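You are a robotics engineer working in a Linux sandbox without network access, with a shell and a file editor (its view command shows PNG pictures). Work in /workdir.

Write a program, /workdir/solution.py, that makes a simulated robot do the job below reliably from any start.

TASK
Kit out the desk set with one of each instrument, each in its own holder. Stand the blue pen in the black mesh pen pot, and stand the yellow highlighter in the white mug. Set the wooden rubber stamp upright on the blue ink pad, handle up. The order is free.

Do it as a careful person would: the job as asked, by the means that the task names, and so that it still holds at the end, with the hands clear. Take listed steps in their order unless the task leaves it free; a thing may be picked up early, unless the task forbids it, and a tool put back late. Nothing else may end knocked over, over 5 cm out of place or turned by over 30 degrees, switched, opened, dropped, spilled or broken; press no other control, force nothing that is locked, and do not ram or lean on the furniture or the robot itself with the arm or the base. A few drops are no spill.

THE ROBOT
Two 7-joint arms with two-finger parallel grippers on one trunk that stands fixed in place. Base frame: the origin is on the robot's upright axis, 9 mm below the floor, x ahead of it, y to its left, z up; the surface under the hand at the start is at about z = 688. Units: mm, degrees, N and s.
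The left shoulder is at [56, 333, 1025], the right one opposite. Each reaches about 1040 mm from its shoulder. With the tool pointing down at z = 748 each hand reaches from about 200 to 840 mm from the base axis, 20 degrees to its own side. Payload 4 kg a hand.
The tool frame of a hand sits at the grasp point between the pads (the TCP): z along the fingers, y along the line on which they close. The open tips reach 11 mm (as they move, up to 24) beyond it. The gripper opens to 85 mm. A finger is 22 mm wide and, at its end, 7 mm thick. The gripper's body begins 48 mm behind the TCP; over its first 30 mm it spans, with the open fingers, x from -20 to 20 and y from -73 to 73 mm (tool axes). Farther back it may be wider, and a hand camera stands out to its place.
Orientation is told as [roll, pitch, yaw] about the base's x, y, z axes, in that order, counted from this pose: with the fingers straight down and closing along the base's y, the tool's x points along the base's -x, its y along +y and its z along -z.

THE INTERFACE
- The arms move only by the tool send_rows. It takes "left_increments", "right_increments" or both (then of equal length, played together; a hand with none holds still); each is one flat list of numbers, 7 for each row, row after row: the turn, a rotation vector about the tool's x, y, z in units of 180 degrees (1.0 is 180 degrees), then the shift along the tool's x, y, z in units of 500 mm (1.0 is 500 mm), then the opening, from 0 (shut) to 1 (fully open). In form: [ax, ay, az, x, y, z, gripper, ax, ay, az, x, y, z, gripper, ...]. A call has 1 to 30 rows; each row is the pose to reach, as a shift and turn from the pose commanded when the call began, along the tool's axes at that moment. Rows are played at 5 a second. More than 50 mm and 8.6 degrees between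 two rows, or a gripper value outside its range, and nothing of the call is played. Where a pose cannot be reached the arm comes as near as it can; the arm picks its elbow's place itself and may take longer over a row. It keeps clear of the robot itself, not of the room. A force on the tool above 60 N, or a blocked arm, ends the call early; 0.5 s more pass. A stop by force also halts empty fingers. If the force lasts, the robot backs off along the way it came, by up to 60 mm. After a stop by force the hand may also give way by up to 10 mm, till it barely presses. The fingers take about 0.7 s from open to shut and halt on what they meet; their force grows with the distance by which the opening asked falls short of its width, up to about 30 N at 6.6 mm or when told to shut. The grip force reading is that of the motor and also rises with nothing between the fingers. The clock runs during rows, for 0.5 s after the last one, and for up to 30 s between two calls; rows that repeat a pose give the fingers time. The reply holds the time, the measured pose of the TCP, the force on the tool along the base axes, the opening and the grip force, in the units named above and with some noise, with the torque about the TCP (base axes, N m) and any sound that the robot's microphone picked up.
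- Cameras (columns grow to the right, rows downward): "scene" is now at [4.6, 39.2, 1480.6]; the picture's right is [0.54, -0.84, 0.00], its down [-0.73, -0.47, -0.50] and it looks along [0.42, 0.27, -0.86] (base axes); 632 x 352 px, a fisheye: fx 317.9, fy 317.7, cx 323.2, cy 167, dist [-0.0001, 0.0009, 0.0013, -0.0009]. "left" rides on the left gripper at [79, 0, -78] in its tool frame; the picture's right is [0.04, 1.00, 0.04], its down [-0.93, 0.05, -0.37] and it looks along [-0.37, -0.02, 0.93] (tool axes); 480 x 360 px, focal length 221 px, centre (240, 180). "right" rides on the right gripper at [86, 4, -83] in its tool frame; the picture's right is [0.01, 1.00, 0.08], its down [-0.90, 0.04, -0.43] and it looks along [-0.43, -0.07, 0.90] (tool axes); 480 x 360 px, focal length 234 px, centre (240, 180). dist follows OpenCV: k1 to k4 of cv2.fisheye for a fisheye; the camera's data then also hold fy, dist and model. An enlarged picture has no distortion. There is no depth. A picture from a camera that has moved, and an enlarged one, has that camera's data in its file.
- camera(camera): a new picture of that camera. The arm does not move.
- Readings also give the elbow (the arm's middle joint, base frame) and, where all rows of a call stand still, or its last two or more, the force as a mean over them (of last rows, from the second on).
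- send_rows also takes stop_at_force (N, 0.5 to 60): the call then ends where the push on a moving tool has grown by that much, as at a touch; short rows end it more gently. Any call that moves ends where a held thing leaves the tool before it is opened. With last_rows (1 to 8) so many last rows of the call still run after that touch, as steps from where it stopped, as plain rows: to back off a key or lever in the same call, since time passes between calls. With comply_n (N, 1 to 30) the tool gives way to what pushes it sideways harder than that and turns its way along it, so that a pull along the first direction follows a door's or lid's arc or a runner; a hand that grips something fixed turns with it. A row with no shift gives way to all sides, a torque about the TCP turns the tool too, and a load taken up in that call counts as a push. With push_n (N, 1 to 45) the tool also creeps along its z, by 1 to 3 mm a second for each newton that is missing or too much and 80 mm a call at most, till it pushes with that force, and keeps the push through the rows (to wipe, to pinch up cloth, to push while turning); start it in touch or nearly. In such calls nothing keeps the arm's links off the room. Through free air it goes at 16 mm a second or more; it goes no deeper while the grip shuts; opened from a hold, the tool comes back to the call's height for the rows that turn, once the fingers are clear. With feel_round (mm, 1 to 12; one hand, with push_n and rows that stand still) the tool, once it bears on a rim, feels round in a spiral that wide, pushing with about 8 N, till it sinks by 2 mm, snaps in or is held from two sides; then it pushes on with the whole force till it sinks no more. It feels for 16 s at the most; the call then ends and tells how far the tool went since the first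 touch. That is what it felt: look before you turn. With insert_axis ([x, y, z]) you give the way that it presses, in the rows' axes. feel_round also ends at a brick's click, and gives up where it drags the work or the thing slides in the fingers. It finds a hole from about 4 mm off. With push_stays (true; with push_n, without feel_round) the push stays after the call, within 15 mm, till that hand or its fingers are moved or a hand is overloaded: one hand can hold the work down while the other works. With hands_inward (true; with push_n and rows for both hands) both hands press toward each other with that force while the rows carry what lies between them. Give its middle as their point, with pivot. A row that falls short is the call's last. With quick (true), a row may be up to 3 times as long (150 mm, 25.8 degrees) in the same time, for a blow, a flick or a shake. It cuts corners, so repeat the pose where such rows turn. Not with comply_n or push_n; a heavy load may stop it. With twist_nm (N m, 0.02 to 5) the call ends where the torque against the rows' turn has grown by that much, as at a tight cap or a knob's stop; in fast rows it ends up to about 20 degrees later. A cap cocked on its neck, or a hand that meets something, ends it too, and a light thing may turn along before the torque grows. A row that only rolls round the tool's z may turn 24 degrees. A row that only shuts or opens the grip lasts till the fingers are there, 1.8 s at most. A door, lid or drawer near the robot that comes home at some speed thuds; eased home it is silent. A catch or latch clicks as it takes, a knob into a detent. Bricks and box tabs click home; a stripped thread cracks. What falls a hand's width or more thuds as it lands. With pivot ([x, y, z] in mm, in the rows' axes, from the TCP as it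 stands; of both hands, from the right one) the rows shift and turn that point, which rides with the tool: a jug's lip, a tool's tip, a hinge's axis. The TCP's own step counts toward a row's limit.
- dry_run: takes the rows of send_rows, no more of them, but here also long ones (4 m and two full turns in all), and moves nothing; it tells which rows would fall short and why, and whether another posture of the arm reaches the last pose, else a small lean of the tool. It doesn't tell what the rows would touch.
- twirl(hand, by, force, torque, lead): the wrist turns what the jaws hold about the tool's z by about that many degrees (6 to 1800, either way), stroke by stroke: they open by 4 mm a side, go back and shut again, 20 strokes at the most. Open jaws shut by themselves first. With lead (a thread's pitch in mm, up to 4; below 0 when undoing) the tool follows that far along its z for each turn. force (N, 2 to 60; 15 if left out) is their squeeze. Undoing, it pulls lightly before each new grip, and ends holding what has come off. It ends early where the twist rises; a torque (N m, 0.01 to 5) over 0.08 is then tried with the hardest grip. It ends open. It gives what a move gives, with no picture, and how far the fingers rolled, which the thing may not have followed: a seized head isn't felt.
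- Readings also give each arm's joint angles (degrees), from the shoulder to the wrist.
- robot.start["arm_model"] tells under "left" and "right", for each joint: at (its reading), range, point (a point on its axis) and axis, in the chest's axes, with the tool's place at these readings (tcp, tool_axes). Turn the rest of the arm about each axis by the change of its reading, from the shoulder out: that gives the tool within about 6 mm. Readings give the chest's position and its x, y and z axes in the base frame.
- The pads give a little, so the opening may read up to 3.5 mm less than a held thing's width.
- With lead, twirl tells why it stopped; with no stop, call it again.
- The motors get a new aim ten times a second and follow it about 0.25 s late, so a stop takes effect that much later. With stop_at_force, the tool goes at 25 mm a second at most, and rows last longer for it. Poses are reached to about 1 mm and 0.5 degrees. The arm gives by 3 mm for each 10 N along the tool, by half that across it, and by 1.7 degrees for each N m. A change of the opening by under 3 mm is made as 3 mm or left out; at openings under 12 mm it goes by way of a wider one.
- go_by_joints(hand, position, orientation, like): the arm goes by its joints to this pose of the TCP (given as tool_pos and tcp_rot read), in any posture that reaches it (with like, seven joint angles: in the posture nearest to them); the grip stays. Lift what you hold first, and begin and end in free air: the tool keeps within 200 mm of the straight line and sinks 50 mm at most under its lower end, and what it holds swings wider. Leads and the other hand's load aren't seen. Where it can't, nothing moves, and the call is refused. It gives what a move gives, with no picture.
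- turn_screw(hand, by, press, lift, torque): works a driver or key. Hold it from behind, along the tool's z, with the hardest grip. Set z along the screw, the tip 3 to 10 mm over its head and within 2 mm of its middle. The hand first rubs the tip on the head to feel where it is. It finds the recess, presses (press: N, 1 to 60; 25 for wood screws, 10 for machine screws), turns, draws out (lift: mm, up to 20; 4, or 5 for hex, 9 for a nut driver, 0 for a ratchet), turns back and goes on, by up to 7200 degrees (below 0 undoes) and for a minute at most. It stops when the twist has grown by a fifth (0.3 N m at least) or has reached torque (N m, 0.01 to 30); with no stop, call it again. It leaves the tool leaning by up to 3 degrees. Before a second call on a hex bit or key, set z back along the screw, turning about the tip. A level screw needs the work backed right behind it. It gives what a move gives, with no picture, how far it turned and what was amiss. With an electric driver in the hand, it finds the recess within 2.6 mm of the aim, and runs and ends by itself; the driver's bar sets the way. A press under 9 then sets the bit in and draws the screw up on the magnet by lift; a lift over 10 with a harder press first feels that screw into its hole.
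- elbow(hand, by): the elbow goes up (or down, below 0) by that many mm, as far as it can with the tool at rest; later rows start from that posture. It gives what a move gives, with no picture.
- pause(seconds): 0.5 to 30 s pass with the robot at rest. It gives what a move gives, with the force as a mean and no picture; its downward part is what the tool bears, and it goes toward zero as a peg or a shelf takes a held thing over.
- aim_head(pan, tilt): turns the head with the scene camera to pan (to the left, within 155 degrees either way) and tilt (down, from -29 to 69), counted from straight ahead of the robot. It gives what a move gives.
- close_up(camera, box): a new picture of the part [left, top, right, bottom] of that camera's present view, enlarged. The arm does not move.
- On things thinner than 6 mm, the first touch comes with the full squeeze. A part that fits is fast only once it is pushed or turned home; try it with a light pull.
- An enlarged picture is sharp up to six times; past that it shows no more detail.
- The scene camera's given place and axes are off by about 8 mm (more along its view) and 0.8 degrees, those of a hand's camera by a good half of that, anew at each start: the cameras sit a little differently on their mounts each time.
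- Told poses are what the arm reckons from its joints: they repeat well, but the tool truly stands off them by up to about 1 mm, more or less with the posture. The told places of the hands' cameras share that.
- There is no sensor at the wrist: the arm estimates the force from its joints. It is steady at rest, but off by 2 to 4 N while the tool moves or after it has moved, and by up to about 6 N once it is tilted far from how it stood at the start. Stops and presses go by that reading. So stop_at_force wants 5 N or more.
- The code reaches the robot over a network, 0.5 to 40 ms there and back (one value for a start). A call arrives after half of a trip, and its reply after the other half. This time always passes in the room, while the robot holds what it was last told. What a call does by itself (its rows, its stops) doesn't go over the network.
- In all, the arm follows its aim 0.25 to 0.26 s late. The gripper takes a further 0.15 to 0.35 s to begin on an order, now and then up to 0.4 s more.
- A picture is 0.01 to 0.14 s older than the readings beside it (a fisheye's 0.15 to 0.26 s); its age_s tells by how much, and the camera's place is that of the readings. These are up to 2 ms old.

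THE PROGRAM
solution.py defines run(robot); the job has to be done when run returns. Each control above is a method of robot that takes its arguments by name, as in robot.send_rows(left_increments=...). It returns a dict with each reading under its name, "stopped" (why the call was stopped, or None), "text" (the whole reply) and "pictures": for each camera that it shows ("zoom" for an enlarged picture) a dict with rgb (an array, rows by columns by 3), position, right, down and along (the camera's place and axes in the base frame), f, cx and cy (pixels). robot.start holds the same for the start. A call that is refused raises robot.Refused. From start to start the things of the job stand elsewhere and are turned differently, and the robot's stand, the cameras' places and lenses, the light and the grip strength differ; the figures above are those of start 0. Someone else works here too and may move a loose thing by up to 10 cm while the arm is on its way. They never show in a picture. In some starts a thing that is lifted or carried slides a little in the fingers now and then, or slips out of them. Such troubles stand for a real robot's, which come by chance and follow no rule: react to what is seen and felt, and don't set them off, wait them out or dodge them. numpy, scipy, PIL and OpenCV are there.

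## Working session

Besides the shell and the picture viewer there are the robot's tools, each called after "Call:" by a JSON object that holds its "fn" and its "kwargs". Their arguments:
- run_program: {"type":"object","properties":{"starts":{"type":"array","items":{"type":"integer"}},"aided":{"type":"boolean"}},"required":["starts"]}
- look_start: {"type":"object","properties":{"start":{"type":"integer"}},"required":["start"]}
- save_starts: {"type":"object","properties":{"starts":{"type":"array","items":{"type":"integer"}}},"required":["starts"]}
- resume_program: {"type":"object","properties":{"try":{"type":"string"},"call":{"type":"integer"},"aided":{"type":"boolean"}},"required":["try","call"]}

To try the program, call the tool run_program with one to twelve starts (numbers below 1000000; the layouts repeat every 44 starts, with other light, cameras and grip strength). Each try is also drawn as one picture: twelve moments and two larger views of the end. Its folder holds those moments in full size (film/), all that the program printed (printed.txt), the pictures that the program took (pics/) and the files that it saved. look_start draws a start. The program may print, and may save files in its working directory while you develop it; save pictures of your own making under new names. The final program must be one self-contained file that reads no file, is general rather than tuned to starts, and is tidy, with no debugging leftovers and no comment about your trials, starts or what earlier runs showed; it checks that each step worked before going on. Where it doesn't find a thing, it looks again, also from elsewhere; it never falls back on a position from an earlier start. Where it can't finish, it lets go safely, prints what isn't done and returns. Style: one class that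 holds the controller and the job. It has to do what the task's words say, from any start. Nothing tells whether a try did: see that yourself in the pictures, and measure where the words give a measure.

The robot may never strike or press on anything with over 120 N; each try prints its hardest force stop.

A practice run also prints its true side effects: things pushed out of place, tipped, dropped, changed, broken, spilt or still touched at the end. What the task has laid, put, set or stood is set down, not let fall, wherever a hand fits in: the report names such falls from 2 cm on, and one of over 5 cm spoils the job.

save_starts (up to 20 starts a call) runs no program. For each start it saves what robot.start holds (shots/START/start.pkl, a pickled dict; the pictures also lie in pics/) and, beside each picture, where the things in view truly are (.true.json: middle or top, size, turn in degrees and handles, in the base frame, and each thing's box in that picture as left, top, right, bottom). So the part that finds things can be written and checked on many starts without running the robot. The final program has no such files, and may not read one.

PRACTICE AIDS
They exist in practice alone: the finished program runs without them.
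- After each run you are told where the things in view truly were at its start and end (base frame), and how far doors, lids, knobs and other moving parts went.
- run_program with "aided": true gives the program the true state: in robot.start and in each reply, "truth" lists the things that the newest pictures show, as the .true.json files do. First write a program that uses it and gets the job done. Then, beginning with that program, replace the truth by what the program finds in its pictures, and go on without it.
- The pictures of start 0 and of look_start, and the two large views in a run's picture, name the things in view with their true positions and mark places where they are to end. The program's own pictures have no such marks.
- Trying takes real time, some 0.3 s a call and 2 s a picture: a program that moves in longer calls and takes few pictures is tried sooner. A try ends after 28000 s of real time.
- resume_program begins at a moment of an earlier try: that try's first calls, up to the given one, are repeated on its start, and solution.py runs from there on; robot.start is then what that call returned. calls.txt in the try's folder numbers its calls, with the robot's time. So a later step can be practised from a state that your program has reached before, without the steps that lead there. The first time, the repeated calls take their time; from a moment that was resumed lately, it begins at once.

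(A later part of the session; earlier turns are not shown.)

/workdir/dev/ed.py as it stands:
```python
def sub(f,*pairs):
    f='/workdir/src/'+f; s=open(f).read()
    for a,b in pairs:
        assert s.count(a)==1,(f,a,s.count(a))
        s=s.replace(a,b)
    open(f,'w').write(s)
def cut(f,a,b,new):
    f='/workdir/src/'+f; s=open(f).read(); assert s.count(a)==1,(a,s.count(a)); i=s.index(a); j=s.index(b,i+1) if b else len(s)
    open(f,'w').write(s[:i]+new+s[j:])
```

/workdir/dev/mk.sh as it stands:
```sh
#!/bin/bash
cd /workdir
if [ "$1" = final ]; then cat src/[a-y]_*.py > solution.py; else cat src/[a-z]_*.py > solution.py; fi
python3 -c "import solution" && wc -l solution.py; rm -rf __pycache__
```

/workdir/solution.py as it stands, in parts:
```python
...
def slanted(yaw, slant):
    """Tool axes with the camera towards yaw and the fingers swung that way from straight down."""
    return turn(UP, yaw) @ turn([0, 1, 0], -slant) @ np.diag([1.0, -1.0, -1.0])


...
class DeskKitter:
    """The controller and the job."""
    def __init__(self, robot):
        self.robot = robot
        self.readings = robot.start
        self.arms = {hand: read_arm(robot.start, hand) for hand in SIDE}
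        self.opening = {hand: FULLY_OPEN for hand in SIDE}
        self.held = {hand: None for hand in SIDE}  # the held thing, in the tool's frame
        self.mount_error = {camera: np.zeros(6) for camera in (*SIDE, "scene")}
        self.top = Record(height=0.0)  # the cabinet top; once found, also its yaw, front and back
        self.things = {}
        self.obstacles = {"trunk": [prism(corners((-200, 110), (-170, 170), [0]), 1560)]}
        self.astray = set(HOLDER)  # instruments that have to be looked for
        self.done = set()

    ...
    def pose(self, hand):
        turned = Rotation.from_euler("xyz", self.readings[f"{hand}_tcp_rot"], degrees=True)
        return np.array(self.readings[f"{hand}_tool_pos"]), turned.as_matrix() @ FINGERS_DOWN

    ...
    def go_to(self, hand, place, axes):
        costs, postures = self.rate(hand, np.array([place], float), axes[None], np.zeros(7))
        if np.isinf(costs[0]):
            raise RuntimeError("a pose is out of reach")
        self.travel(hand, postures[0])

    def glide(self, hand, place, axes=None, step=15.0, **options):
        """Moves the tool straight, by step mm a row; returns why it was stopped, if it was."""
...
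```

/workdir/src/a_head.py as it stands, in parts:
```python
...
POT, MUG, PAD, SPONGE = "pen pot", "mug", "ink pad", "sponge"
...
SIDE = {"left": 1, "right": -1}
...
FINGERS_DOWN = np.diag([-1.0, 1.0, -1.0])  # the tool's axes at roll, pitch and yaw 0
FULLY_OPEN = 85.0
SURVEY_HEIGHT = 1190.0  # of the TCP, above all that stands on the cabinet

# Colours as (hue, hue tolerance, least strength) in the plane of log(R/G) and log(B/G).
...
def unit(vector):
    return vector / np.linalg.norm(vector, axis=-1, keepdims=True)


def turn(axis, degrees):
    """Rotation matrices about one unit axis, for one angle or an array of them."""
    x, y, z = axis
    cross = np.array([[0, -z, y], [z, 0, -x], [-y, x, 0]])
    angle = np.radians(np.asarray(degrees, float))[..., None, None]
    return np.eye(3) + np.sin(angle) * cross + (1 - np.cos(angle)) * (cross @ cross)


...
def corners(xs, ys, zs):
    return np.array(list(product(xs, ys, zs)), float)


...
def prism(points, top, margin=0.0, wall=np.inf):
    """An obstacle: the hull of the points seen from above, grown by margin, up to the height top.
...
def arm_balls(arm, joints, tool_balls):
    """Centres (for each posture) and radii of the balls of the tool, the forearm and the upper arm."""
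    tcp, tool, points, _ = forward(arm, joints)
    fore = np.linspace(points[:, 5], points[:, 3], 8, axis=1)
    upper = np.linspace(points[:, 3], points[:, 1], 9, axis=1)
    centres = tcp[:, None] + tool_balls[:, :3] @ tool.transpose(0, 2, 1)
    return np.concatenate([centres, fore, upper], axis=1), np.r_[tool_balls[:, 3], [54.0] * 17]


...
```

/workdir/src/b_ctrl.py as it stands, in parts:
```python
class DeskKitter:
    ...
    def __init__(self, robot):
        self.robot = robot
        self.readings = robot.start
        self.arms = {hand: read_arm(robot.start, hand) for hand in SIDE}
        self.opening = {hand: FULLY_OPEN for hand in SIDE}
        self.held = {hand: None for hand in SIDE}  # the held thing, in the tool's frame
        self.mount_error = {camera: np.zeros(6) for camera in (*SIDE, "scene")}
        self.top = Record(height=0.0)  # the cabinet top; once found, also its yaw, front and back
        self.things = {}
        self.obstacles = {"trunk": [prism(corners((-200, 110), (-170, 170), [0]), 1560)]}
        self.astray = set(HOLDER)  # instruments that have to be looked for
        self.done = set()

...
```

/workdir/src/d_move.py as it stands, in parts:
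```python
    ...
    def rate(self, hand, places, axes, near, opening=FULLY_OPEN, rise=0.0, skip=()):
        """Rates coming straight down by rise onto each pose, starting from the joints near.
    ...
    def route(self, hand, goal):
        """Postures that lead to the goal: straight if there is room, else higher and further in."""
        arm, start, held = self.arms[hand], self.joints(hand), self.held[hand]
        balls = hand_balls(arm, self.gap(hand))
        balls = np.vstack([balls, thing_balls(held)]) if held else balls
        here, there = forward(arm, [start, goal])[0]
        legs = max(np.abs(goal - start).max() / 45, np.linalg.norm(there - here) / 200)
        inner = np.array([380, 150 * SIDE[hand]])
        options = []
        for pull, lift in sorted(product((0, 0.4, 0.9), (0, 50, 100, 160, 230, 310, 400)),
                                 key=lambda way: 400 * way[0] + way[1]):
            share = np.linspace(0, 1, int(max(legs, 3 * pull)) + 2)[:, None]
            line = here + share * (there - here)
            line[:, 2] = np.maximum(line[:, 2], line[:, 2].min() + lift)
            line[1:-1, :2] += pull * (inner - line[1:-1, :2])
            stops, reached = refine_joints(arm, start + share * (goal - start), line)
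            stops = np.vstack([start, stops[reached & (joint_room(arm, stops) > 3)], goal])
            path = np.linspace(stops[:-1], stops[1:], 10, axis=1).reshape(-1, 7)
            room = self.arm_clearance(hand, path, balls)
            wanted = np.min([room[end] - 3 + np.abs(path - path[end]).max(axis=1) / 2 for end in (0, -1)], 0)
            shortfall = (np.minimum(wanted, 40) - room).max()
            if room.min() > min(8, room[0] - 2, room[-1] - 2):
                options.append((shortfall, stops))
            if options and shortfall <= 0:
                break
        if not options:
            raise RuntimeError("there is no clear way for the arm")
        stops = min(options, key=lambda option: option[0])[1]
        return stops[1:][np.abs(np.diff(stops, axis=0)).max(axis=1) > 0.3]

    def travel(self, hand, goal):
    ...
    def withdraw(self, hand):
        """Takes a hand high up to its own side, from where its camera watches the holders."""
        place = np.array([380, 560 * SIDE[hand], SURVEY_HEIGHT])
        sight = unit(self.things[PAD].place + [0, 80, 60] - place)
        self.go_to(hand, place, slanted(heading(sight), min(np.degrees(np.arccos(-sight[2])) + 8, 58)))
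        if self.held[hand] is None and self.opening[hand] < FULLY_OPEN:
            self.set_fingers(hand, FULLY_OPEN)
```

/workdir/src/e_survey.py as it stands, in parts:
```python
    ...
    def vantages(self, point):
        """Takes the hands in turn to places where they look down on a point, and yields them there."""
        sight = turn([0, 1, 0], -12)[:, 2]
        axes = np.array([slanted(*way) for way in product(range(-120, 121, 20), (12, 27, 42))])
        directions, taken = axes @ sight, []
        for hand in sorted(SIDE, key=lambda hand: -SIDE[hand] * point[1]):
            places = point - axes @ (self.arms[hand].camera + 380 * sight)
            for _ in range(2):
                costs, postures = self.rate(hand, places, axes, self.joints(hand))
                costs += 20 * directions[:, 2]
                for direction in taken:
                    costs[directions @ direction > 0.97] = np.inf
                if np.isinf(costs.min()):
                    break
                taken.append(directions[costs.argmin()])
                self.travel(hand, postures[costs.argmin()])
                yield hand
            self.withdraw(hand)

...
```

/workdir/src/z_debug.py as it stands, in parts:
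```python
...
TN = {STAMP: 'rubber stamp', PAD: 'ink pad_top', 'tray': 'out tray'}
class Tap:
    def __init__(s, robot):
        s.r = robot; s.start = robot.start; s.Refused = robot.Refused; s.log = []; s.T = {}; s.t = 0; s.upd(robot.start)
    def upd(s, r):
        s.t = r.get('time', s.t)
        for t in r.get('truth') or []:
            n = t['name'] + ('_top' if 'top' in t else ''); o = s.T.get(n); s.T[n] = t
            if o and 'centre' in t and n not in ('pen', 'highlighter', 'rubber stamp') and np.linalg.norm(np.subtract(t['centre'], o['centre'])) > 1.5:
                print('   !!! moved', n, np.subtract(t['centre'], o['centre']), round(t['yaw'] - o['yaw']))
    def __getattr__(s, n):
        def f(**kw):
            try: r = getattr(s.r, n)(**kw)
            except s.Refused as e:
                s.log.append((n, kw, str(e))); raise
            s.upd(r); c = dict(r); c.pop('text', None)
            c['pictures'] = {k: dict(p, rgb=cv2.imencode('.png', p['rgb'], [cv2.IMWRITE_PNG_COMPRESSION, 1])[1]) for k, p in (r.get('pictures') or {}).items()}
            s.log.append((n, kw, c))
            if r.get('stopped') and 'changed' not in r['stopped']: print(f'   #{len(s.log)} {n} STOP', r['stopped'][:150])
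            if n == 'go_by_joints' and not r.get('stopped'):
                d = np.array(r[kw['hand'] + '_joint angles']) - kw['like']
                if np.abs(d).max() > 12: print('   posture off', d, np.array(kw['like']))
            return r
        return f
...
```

View /workdir/runs/011_start0/film.png

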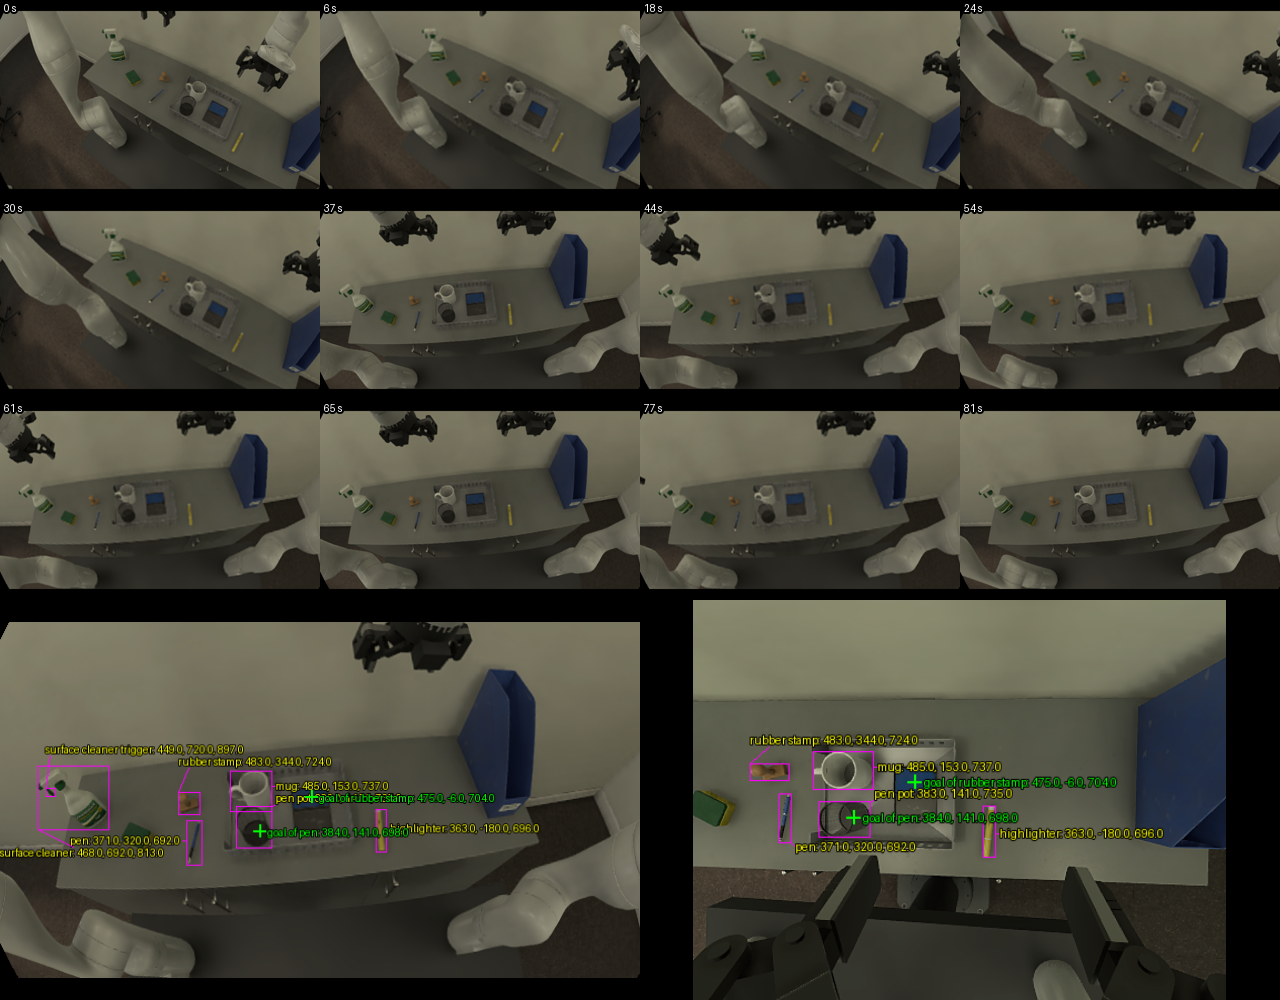

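```bash
cd /workdir && cat src/[a-y]_*.py > solution.py && cat >> solution.py <<'E'
def run(robot):
    K=DeskKitter(robot)
    K.glide('right',np.array([400,-400,1190.]),step=35)
    K.glide('left',np.array([400,340,1190.]),step=35)
    K.go_to('left',[330,100,1050],slanted(0,-25))
    p=robot.camera(camera='left')['pictures']['left']; print(p['position'],p['along'],p['f'])
    cv2.imwrite('me.png',p['rgb'][::-1,::-1,::-1])
    K.go_to('left',[420,0,1000],slanted(0,30))
    tcp,tool=K.pose('left')
    for y,z in ((0,700),(0,850),(0,1000),(0,1150),(-150,800),(120,1000)):
        for x in range(420,150,-10):
            r=robot.dry_run(left_increments=[0,0,0,*(tool.T@(np.array([x,y,z])-tcp)/500).tolist(),1])
            if 'every row' not in r['text']: print(y,z,x,'wrist x',x-155,r['text'][:260]); break
E
```

```text
(no output)
```

Call:
{"fn": "run_program", "kwargs": {"starts": [0], "aided": true}}

```text
start 0: the program crashed; ended at 19 s after 8 calls; force stops 0; side effects: none; picture: runs/012_start0/film.png
truly, at the start (base frame, mm): pen middle [371.0, 320.0, 692.0], turned 170.0 degrees; pen pot middle [383.0, 141.0, 735.0], turned 91.0 degrees; highlighter middle [363.0, -180.0, 696.0], turned 175.0 degrees; mug middle [485.0, 153.0, 737.0], turned 93.0 degrees; rubber stamp middle [483.0, 344.0, 724.0], turned 106.0 degrees; ink pad top [475.0, -6.0, 704.0], turned 91.0 degrees; ink pad middle [443.0, -7.0, 699.0], turned 91.0 degrees; out tray middle [441.0, 58.0, 718.0], turned -179.0 degrees
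truly, at the end (base frame, mm): pen middle [371.0, 320.0, 692.0], turned 170.0 degrees; pen pot middle [383.0, 141.0, 735.0], turned 91.0 degrees; highlighter middle [363.0, -180.0, 696.0], turned 175.0 degrees; mug middle [485.0, 153.0, 737.0], turned 93.0 degrees; rubber stamp middle [483.0, 344.0, 724.0], turned 106.0 degrees; ink pad top [475.0, -6.0, 704.0], turned 91.0 degrees; out tray middle [441.0, 58.0, 718.0], turned -179.0 degrees; ink pad middle [443.0, -7.0, 699.0], turned 91.0 degrees; magazine file middle [510.0, -552.0, 840.0], turned -89.0 degrees
[ 434.8  100.1 1086.9] [-0.7294  0.0178 -0.6838] 220.9
Traceback (most recent call last):
  File "solution.py", line 1601, in run
    K.go_to('left',[420,0,1000],slanted(0,30))
    ~~~~~~~^^^^^^^^^^^^^^^^^^^^^^^^^^^^^^^^^^^
  File "solution.py", line 1146, in go_to
    raise RuntimeError("a pose is out of reach")
RuntimeError: a pose is out of reach
```

View /workdir/runs/012_start0/me.png

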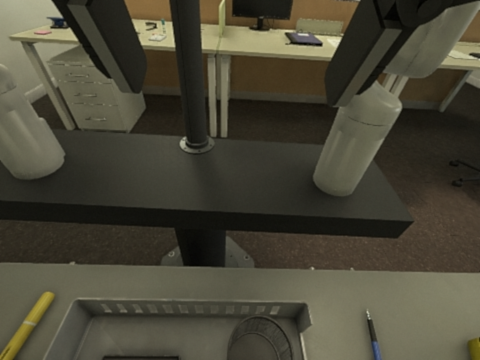

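```bash
cd /workdir && sed -i 's/corners((-200, 110), (-170, 170), \[0\])/corners((-200, 60), (-100, 100), [0])/' solution.py
```

```text
(no output)
```

Call:
{"fn": "run_program", "kwargs": {"starts": [0], "aided": true}}

```text
start 0: the program ran to its end; ended at 29 s after 167 calls; force stops 0; side effects: none; picture: runs/013_start0/film.png
truly, at the start (base frame, mm): pen middle [371.0, 320.0, 692.0], turned 170.0 degrees; pen pot middle [383.0, 141.0, 735.0], turned 91.0 degrees; highlighter middle [363.0, -180.0, 696.0], turned 175.0 degrees; mug middle [485.0, 153.0, 737.0], turned 93.0 degrees; rubber stamp middle [483.0, 344.0, 724.0], turned 106.0 degrees; ink pad top [475.0, -6.0, 704.0], turned 91.0 degrees; ink pad middle [443.0, -7.0, 699.0], turned 91.0 degrees; out tray middle [441.0, 58.0, 718.0], turned -179.0 degrees
truly, at the end (base frame, mm): pen middle [371.0, 320.0, 692.0], turned 170.0 degrees; pen pot middle [383.0, 141.0, 735.0], turned 91.0 degrees; highlighter middle [363.0, -180.0, 696.0], turned 175.0 degrees; mug middle [485.0, 153.0, 737.0], turned 93.0 degrees; rubber stamp middle [483.0, 344.0, 724.0], turned 106.0 degrees; ink pad top [475.0, -6.0, 704.0], turned 91.0 degrees; out tray middle [441.0, 58.0, 718.0], turned -179.0 degrees; ink pad middle [443.0, -7.0, 699.0], turned 91.0 degrees; magazine file middle [510.0, -552.0, 840.0], turned -89.0 degrees
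[ 434.8  100.1 1086.9] [-0.7294  0.0178 -0.6838] 220.9
0 700 200 wrist x 45 left hand would fall short: row 1 (row 1: the arm would meet the robot's body; short by 8.0 mm and 0.0 degrees; no clear posture reaches the last pose from here; it does with the tool turned by [-9.0, 11.0, -5.0] degrees about the base axes)
0 850 160 wrist x 5 left hand would fall short: row 1 (row 1: the arm would meet the robot's body; short by 16.0 mm and 0.0 degrees; no clear posture reaches the last pose from here; it does with the tool turned by [13.0, 0.0, 8.0] degrees about the base axes)
0 1000 160 wrist x 5 left hand would fall short: row 1 (row 1: the arm would meet the robot's body; short by 20.0 mm and 0.0 degrees; no clear posture reaches the last pose from here; it does with the tool turned by [13.0, 0.0, 8.0] degrees about the base axes)
0 1150 170 wrist x 15 left hand would fall short: row 1 (row 1: the arm would meet the robot's body; short by 14.0 mm and 0.0 degrees; no clear posture reaches the last pose from here; it does with the tool turned by [13.0, 0.0, 8.0] degrees about the base axes)
```

```bash
cd /workdir && python3 - <<'E'
import sys; sys.path.insert(0,'dev')
from ed import *
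sub('b_ctrl.py',('''        self.obstacles = {"trunk": [prism(corners((-200, 110), (-170, 170), [0]), 1560)]}
''','''        self.obstacles = {"trunk": [prism(corners((-150, 125), (-450, 450), [0]), 695),
                                    prism(corners((-150, 0), (-50, 50), [0]), 1560),
                                    *(prism(arm.points[[1]], 1080, 60) for arm in self.arms.values())]}
'''))
sub('a_head.py',("points[:, 1], 9, axis=1)","points[:, 1], 9, axis=1)[:, 1:5]"),("[54.0] * 17","[54.0] * 12"))
cut('d_move.py','''            shortfall = (np''','''        if not options:''','''            if room.min() > min(8, room[0] - 2, room[-1] - 2):
                risk = (1 / np.maximum(room, 1) - 1 / np.clip(wanted, 1, 45)).max()
                options.append((400 * pull + lift + 20000 * max(risk, 0), stops))
                if risk <= 0:
                    break
''')
cut('d_move.py','''        place = np.array([380, 560''','''        if self.held[hand] is None and''','''        side, middle = SIDE[hand], self.things[PAD].place + [-30, 80, 60]
        ways = product(corners((300, 380, 460), [500 * side], [SURVEY_HEIGHT + 30]),
                       [slanted(-side * yaw, slant) for yaw in (0, 20, 40, 60) for slant in (25, 35, 45, 55)])
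        places, axes = map(np.array, zip(*ways))
        costs, postures = self.rate(hand, places, axes, np.zeros(7))
        costs -= 30 * np.sum(unit(middle - places - axes @ self.arms[hand].camera) * (axes @ CLEAR_SIGHT), 1)
        if np.isinf(costs.min()):
            raise RuntimeError("there is no place for the hand to rest")
        self.travel(hand, postures[costs.argmin()])
''')
sub('a_head.py',("FULLY_OPEN = 85.0\n","FULLY_OPEN = 85.0\nCLEAR_SIGHT = np.array([-0.2, 0.0, 0.98])  # in the tool's axes: where its camera sees past the fingers\n"))
sub('e_survey.py',("        sight = turn([0, 1, 0], -12)[:, 2]\n",""),("axes @ sight, []","axes @ CLEAR_SIGHT, []"),("380 * sight","380 * CLEAR_SIGHT"))
E
dev/mk.sh
```

```text
1666 solution.py
```

Call:
{"fn": "run_program", "kwargs": {"starts": [0], "aided": true}}

```text
start 0: the program ran to its end; ended at 539 s after 425 calls; force stops 0; side effects: none; picture: runs/014_start0/film.png
truly, at the start (base frame, mm): pen middle [371.0, 320.0, 692.0], turned 170.0 degrees; pen pot middle [383.0, 141.0, 735.0], turned 91.0 degrees; highlighter middle [363.0, -180.0, 696.0], turned 175.0 degrees; mug middle [485.0, 153.0, 737.0], turned 93.0 degrees; rubber stamp middle [483.0, 344.0, 724.0], turned 106.0 degrees; ink pad top [475.0, -6.0, 704.0], turned 91.0 degrees; ink pad middle [443.0, -7.0, 699.0], turned 91.0 degrees; out tray middle [441.0, 58.0, 718.0], turned -179.0 degrees
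truly, at the end (base frame, mm): pen middle [383.0, 162.0, 755.0], turned -86.0 degrees; pen pot middle [384.0, 141.0, 735.0], turned 91.0 degrees; highlighter middle [488.0, 153.0, 755.0], turned -100.0 degrees; mug middle [485.0, 153.0, 737.0], turned 93.0 degrees; rubber stamp middle [476.0, -7.0, 740.0], turned 90.0 degrees; ink pad top [475.0, -6.0, 704.0], turned 91.0 degrees
truly, parts that move: surface cleaner trigger turns from 0 (shut) to 20 (open) degrees: -0 at the start, -0 to -0 on the way, -0 at the end; right stationery cupboard door turns from 0 (shut) to 108 (open) degrees: 0 at the start, 0 to 0 on the way, 0 at the end; middle stationery cupboard door turns from 0 (shut) to 108 (open) degrees: 0 at the start, 0 to 0 on the way, 0 at the end
n [ 428.4 -270.6  747.4] yaw -120 zz 1.00 sz 127 m 0.88 ERR [1.4 0.4 0.4] dyaw 0 tilt 2
#312 t377 descend(0.0s) 2.1 F [-0.2, -1.5, 1.7] True
#314 t381 let_go(0.0s) 
#349 t466 find_loose(0.1s) pen [ 426.  -273.4  692.2] yaw -121 zz 1.00 sz 127 m 0.86 ERR [ 1.  -0.4  0.2] dyaw -0 tilt 0
#349 t466 plan(0.7s) pen left cost 19.4 gripcost 0.9 pitch 56 open 31 aside False q [ 40.  62.   0.  61. -41.  58. 104.]
#356 t478 follow(0.0s) pen [ 426.3 -274.2  692.2] yaw -121 zz 1.00 sz 127 m 0.92 ERR [ 1.3 -1.2  0.2] dyaw -0 tilt 0
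#358 t480 follow(0.0s) pen [ 426.3 -274.1  692.2] yaw -121 zz 1.00 sz 127 m 0.91 ERR [ 1.3 -1.1  0.2] dyaw -0 tilt 0
#360 t482 follow(0.0s) pen [ 425.6 -274.4  692.2] yaw -121 zz 1.00 sz 127 m 0.91 ERR [ 0.6 -1.4  0.2] dyaw -0 tilt 0
#361 t487 descend(0.0s) -1.3 F [-3.3, 1.3, -0.3] True
#363 t488 follow(0.0s) pen [ 426.3 -274.6  692.2] yaw -121 zz 1.00 sz 127 m 0.92 ERR [ 1.3 -1.6  0.2] dyaw 0 tilt 0
#365 t492 pick_up(0.2s) gap 10.9 of 8.6 held [28.9  0.  47.7]
#370 t493 inspect_hold(0.3s) gap 10.9 held [28.1  0.2 48.2] pitch 56.1 pen [ 426.1 -274.1  766. ] yaw -122 zz 1.00 sz 127 m 0.86 ERR [ 0.1 -1.1 -1. ] dyaw -0 tilt 0
#380 t504 inspect_hold(0.2s) gap 10.9 held [29.6 -0.9 45.8] pitch 61.2 pen [387.4 146.1 881.3] yaw -102 zz 0.29 sz 127 m 0.79 ERR [ 0.4 -1.9  0.3] dyaw -1 tilt 78
#385 t505 find_cup(0.0s) pen pot [383.  138.1 691.6] r 35.5 m 0.60 ERR [-1.  -2.9 -0.7] n3
#385 t505 follow_holder(0.0s) True 
#391 t508 inspect_hold(0.2s) gap 10.9 held [29.9 -1.  44.6] pitch 62.4 pen [385.3 144.6 858.8] yaw -105 zz 0.23 sz 127 m 0.78 ERR [ 0.3 -3.4  0.8] dyaw 0 tilt 83
#396 t510 find_cup(0.0s) pen pot [383.2 137.9 691.6] r 35.5 m 0.57 ERR [-0.8 -3.1 -0.7] n3
#396 t510 follow_holder(0.0s) True 
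#399 t519 descend(0.0s) 0.5 F [0.4, -3.1, 2.1] True
#401 t523 let_go(0.0s) 
#406 t524 find_in_cup(0.3s) pen [383.6 162.5 753.9] yaw -87 zz 0.30 sz 127 m 0.80 ERR [ 0.6  0.5 -1.1] dyaw -1 tilt 73['left', 'right', 'scene']
#415 t536 find_on_pad(0.1s) stamp [476.9  -5.4 742.1] yaw 89 zz 1.00 sz 74 m 0.72 ERR [0.9 1.6 2.1] dyaw -1 tilt 0['left', 'right', 'scene']
#420 t538 find_in_cup(0.4s) highlighter [487.6 150.8 744.7] yaw 84 zz 0.29 sz 114 m 0.69 ERR [ -0.4  -2.2 -10.3] dyaw -176 tilt 74['left', 'right', 'scene']
#425 t539 find_in_cup(0.4s) pen [382.9 161.8 755.1] yaw -86 zz 0.29 sz 127 m 0.76 ERR [-0.1 -0.2  0.1] dyaw -0 tilt 73['left', 'right', 'scene']
Done: stamp to the ink pad
Done: highlighter to the mug
Done: pen to the pen pot
calls 425 time 539.2
```

```bash
cd /workdir && cut -c1-190 runs/014_start0/printed.txt | grep -v "follow_holder(0.0s) True $" | head -75
```

```text
   posture off [-13.2   0.2 -13.3   0.    0.3  -0.2  -0.1] [-20.8   0.  -43.1  82.2  14.1  91.1  84.7]
   posture off [-12.3   0.4 -13.3  -0.3   0.8  -0.5  -0.8] [-36.2   1.9  -4.4  90.5 -27.4  89.5  90.1]
#119 t116 find_cup(0.5s) mug [485.5 136.3 691.6] r 37.5 m 0.89 ERR [-0.4  1.3  1.3] n4
#119 t116 find_cup(0.5s) pen pot [385.  141.  691.6] r 35.5 m 0.42 ERR [ 2.   0.  -0.7] n4
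#119 t116 find_loose(0.5s) stamp [483.5 345.3 724.8] yaw 107 zz 1.00 sz 74 m 0.88 ERR [0.5 1.3 0.8] dyaw 1 tilt 0
#119 t116 find_loose(0.2s) highlighter [ 362.9 -179.3  695.6] yaw 176 zz 1.00 sz 114 m 0.95 ERR [-0.1  0.7 -0.4] dyaw 1 tilt 0
#119 t116 find_loose(0.2s) pen [370.7 320.4 692.2] yaw 170 zz 1.00 sz 127 m 0.86 ERR [-0.3  0.4  0.2] dyaw -0 tilt 0
#119 t116 survey(12.7s) {'height': np.float64(687.882848873911), 'yaw': np.float64(1.0), 'front': np.float64(250.0), 'back': np.float64(674.0)} tray [440.8  59.3 687.9] 319 m 0.56 clutter [3
#119 t116 plan(1.0s) stamp left cost 11.4 gripcost 0.0 pitch -0 open 52 aside False q [ -2.  32.   0. 108.   0.  39. -28.]
#124 t133 follow(0.0s) stamp [483.3 345.1 724.8] yaw 105 zz 1.00 sz 74 m 0.84 ERR [0.3 1.1 0.8] dyaw -1 tilt 0
#126 t135 follow(0.0s) stamp [484.5 345.5 724.8] yaw 105 zz 1.00 sz 74 m 0.82 ERR [1.5 1.5 0.8] dyaw -1 tilt 0
#128 t136 follow(0.1s) stamp [485.  345.6 724.8] yaw 104 zz 1.00 sz 74 m 0.82 ERR [2.  1.6 0.8] dyaw -2 tilt 0
#130 t141 descend(0.0s) -0.3 F [-0.9, -1.3, 1.2] False
#131 t141 follow(0.1s) stamp [487.5 346.8 724.8] yaw 106 zz 1.00 sz 74 m 0.77 ERR [4.5 2.8 0.8] dyaw 0 tilt 0
#133 t145 pick_up(0.3s) gap 28.9 of 29.5 held [ 3.5  0.  63.2]
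#138 t147 inspect_hold(0.3s) gap 28.9 held [-2.2  0.2 65.1] pitch 1.8 stamp [481.3 344.7 798.3] yaw 105 zz 1.00 sz 74 m 0.87 ERR [-1.7 -0.3 -0.7] dyaw -2 tilt 0
#147 t155 inspect_hold(0.2s) gap 28.9 held [-0.1 -1.8 64.9] pitch 3.5 stamp [475.2  -3.3 816.5] yaw 93 zz 1.00 sz 74 m 0.99 ERR [-0.8  1.7 -0.5] dyaw 0 tilt 3
#152 t156 follow_holder(0.1s) True ink pad [474.6  -4.9 702.9] yaw 91 zz 1.00 sz 94 m 0.92 ERR [-0.4  1.1 -1.1] dyaw 0 tilt None
#158 t160 inspect_hold(0.2s) gap 28.9 held [-1.4 -1.7 62. ] pitch 3.2 stamp [474.   -4.7 798.1] yaw 91 zz 1.00 sz 74 m 0.99 ERR [-2.   1.3  2.1] dyaw 0 tilt 3
#163 t161 follow_holder(0.1s) True ink pad [474.4  -4.9 702.9] yaw 91 zz 1.00 sz 94 m 0.84 ERR [-0.6  1.1 -1.1] dyaw 0 tilt None
#166 t168 descend(0.0s) 1.5 F [-0.5, -0.5, 1.6] True
#168 t172 let_go(0.0s) 
#173 t174 find_on_pad(0.1s) stamp [476.6  -5.4 742.5] yaw 90 zz 1.00 sz 74 m 0.72 ERR [0.6 1.6 2.5] dyaw -0 tilt 0['left', 'right', 'scene']
#178 t186 plan(1.1s) highlighter left cost 26.7 gripcost 1.5 pitch 49 open 37 aside False q [  84.   51.    0.   97. -115.  -45.   47.]
#183 t200 follow(0.0s) highlighter [ 363.4 -179.8  695.6] yaw 175 zz 1.00 sz 114 m 0.96 ERR [ 0.4  0.2 -0.4] dyaw 0 tilt 0
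Setback: the highlighter is no longer where it was
   posture off [-11.4   0.3 -12.2  -0.3   0.6  -0.4  -0.7] [-31.4   2.1   2.  100.5 -28.   83.8 110.8]
#213 t255 find_loose(0.1s) highlighter [ 312.8 -193.6  695.5] yaw 177 zz 1.00 sz 114 m 0.93 ERR [-1.2  0.4 -0.5] dyaw 0 tilt 0
#213 t255 plan(1.1s) highlighter left cost 25.8 gripcost 0.9 pitch 56 open 37 aside False q [ 48.  77.   0.  27. -24. 101. 135.]
#221 t269 follow(0.0s) highlighter [ 313.6 -194.1  695.5] yaw 177 zz 1.00 sz 114 m 0.97 ERR [-0.4 -0.1 -0.5] dyaw -0 tilt 0
#223 t271 follow(0.0s) highlighter [ 313.5 -194.5  695.5] yaw 177 zz 1.00 sz 114 m 0.97 ERR [-0.5 -0.5 -0.5] dyaw -0 tilt 0
#225 t273 follow(0.0s) highlighter [ 313.5 -194.5  695.5] yaw 177 zz 1.00 sz 114 m 0.97 ERR [-0.5 -0.5 -0.5] dyaw -0 tilt 0
#226 t278 descend(0.0s) -2.2 F [-2.9, 0.2, -1.1] True
#228 t279 follow(0.0s) highlighter [ 313.4 -194.5  695.5] yaw 177 zz 1.00 sz 114 m 0.97 ERR [-0.6 -0.5 -0.5] dyaw 0 tilt 0
#230 t284 pick_up(0.3s) gap 14.8 of 15.3 held [30.   0.  43.7]
#235 t285 inspect_hold(0.3s) gap 14.8 held [29.2  1.5 45.8] pitch 56.4 highlighter [ 313.8 -193.2  768.1] yaw 177 zz 1.00 sz 114 m 0.88 ERR [-1.2  1.8 -1.9] dyaw -0 tilt 0
#244 t296 inspect_hold(0.2s) gap 14.8 held [26.9 -0.2 44.5] pitch 60.7 highlighter [490.8 142.2 881.9] yaw -117 zz 0.28 sz 114 m 0.92 ERR [1.8 2.2 0.9] dyaw -0 tilt 79
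#249 t297 find_cup(0.0s) mug [485.2 136.2 691.6] r 37.5 m 0.78 ERR [-0.7  1.2  1.3] n3
#255 t301 inspect_hold(0.2s) gap 14.8 held [26.6 -0.1 44.4] pitch 63.0 highlighter [488.4 142.  857.6] yaw -121 zz 0.25 sz 114 m 0.91 ERR [1.4 3.  1.6] dyaw 2 tilt 82
#260 t302 find_cup(0.0s) mug [485.  136.2 691.6] r 37.5 m 0.74 ERR [-0.9  1.2  1.3] n3
#263 t312 descend(0.0s) 3.1 F [1.6, -2.7, 3.1] True
#265 t316 let_go(0.0s) 
#270 t317 find_in_cup(0.3s) highlighter [488.6 154.2 753.5] yaw -100 zz 0.30 sz 114 m 0.83 ERR [ 0.6  1.2 -1.5] dyaw -0 tilt 74['left', 'right', 'scene']
#274 t326 plan(0.4s) pen left cost 48.4 gripcost 30.0 pitch -90 open 31 aside True q [  3.  32.   0. 123.   0.  25.   8.]
   posture off [-11.2   0.3 -12.1  -0.2   0.8  -0.4  -1.1] [ 11.3   2.6   6.3 102.7 -23.9  74.1  64.9]
#279 t337 follow(0.0s) pen [370.4 319.9 692.2] yaw 170 zz 1.00 sz 127 m 0.91 ERR [-0.6 -0.1  0.2] dyaw -0 tilt 0
#281 t339 follow(0.0s) pen [370.1 320.  692.2] yaw 170 zz 1.00 sz 127 m 0.91 ERR [-0.9 -0.   0.2] dyaw 0 tilt 0
#283 t341 follow(0.0s) pen [370.2 319.9 692.2] yaw 170 zz 1.00 sz 127 m 0.88 ERR [-0.8 -0.1  0.2] dyaw 0 tilt 0
#284 t346 descend(0.0s) -1.6 F [-0.8, -1.4, 0.7] True
#286 t347 follow(0.0s) pen [370.9 319.9 692.2] yaw 170 zz 1.00 sz 127 m 0.88 ERR [-0.1 -0.1  0.2] dyaw -0 tilt 0
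#288 t351 pick_up(0.3s) gap 10.9 of 8.6 held [-43.5   0.   21.1]
#293 t353 inspect_hold(0.3s) gap 10.9 held [-44.1   1.8  19.2] pitch -90.6 pen [369.6 317.9 768.6] yaw 171 zz 1.00 sz 127 m 0.92 ERR [-1.4 -2.1  1.6] dyaw 1 tilt 0
#303 t366 inspect_hold(0.3s) gap 10.9 held [-44.9   0.   23. ] pitch -89.1 pen [ 424.7 -272.5  763. ] yaw -121 zz 1.00 sz 127 m 0.84 ERR [-0.3 -1.5 -2. ] dyaw -0 tilt 1
#309 t370 inspect_hold(0.3s) gap 10.9 held [-42.2   0.5  21.2] pitch -88.0 pen [ 428.4 -270.6  747.4] yaw -120 zz 1.00 sz 127 m 0.88 ERR [1.4 0.4 0.4] dyaw 0 tilt 2
#312 t377 descend(0.0s) 2.1 F [-0.2, -1.5, 1.7] True
#314 t381 let_go(0.0s) 
#349 t466 find_loose(0.1s) pen [ 426.  -273.4  692.2] yaw -121 zz 1.00 sz 127 m 0.86 ERR [ 1.  -0.4  0.2] dyaw -0 tilt 0
#349 t466 plan(0.7s) pen left cost 19.4 gripcost 0.9 pitch 56 open 31 aside False q [ 40.  62.   0.  61. -41.  58. 104.]
#356 t478 follow(0.0s) pen [ 426.3 -274.2  692.2] yaw -121 zz 1.00 sz 127 m 0.92 ERR [ 1.3 -1.2  0.2] dyaw -0 tilt 0
#358 t480 follow(0.0s) pen [ 426.3 -274.1  692.2] yaw -121 zz 1.00 sz 127 m 0.91 ERR [ 1.3 -1.1  0.2] dyaw -0 tilt 0
#360 t482 follow(0.0s) pen [ 425.6 -274.4  692.2] yaw -121 zz 1.00 sz 127 m 0.91 ERR [ 0.6 -1.4  0.2] dyaw -0 tilt 0
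#361 t487 descend(0.0s) -1.3 F [-3.3, 1.3, -0.3] True
#363 t488 follow(0.0s) pen [ 426.3 -274.6  692.2] yaw -121 zz 1.00 sz 127 m 0.92 ERR [ 1.3 -1.6  0.2] dyaw 0 tilt 0
#365 t492 pick_up(0.2s) gap 10.9 of 8.6 held [28.9  0.  47.7]
#370 t493 inspect_hold(0.3s) gap 10.9 held [28.1  0.2 48.2] pitch 56.1 pen [ 426.1 -274.1  766. ] yaw -122 zz 1.00 sz 127 m 0.86 ERR [ 0.1 -1.1 -1. ] dyaw -0 tilt 0
#380 t504 inspect_hold(0.2s) gap 10.9 held [29.6 -0.9 45.8] pitch 61.2 pen [387.4 146.1 881.3] yaw -102 zz 0.29 sz 127 m 0.79 ERR [ 0.4 -1.9  0.3] dyaw -1 tilt 78
#385 t505 find_cup(0.0s) pen pot [383.  138.1 691.6] r 35.5 m 0.60 ERR [-1.  -2.9 -0.7] n3
#391 t508 inspect_hold(0.2s) gap 10.9 held [29.9 -1.  44.6] pitch 62.4 pen [385.3 144.6 858.8] yaw -105 zz 0.23 sz 127 m 0.78 ERR [ 0.3 -3.4  0.8] dyaw 0 tilt 83
#396 t510 find_cup(0.0s) pen pot [383.2 137.9 691.6] r 35.5 m 0.57 ERR [-0.8 -3.1 -0.7] n3
#399 t519 descend(0.0s) 0.5 F [0.4, -3.1, 2.1] True
#401 t523 let_go(0.0s) 
#406 t524 find_in_cup(0.3s) pen [383.6 162.5 753.9] yaw -87 zz 0.30 sz 127 m 0.80 ERR [ 0.6  0.5 -1.1] dyaw -1 tilt 73['left', 'right', 'scene']
#415 t536 find_on_pad(0.1s) stamp [476.9  -5.4 742.1] yaw 89 zz 1.00 sz 74 m 0.72 ERR [0.9 1.6 2.1] dyaw -1 tilt 0['left', 'right', 'scene']
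#420 t538 find_in_cup(0.4s) highlighter [487.6 150.8 744.7] yaw 84 zz 0.29 sz 114 m 0.69 ERR [ -0.4  -2.2 -10.3] dyaw -176 tilt 74['left', 'right', 'scene']
#425 t539 find_in_cup(0.4s) pen [382.9 161.8 755.1] yaw -86 zz 0.29 sz 127 m 0.76 ERR [-0.1 -0.2  0.1] dyaw -0 tilt 73['left', 'right', 'scene']
```

View /workdir/runs/014_start0/film.png

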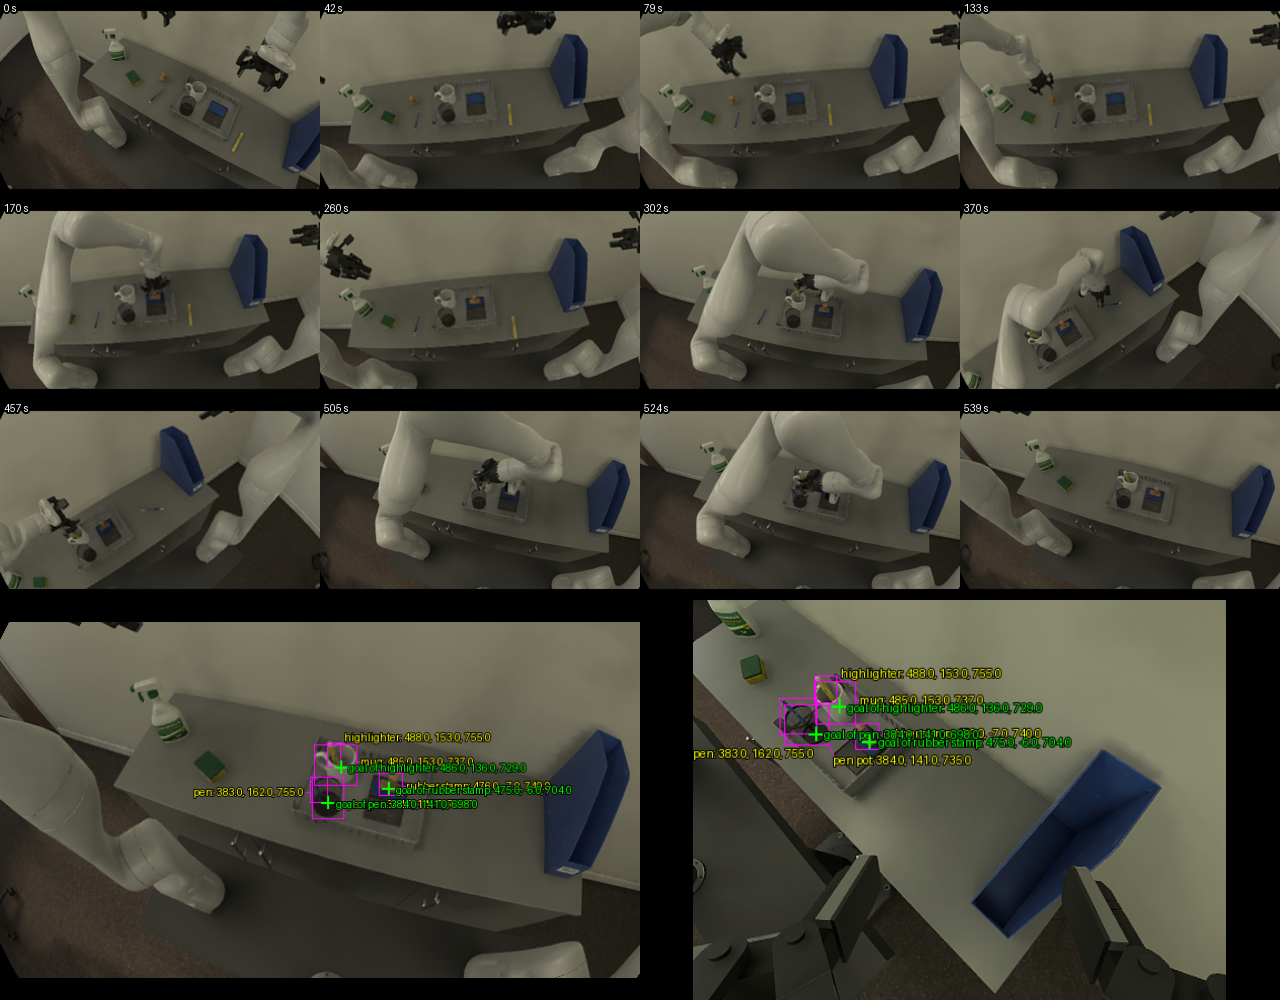

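```bash
cd /workdir && python3 - <<'E'
import sys; sys.path.insert(0,'dev')
from ed import *
sub('z_debug.py',("class Tap:","""import builtins
DBG = open('dbg.txt', 'w')
def print(*a):
    builtins.print(*a, file=DBG, flush=True)
    if str(a[0]).startswith(('Setback', 'NOT', 'Trace')): builtins.print(str(a[0])[-300:])
class Tap:"""))
E
dev/mk.sh; du -sh runs/014_start0; df -h . | tail -1
```

```text
1671 solution.py
104M	runs/014_start0
/dev/vda        252G  2.4G   79G   3% /
```

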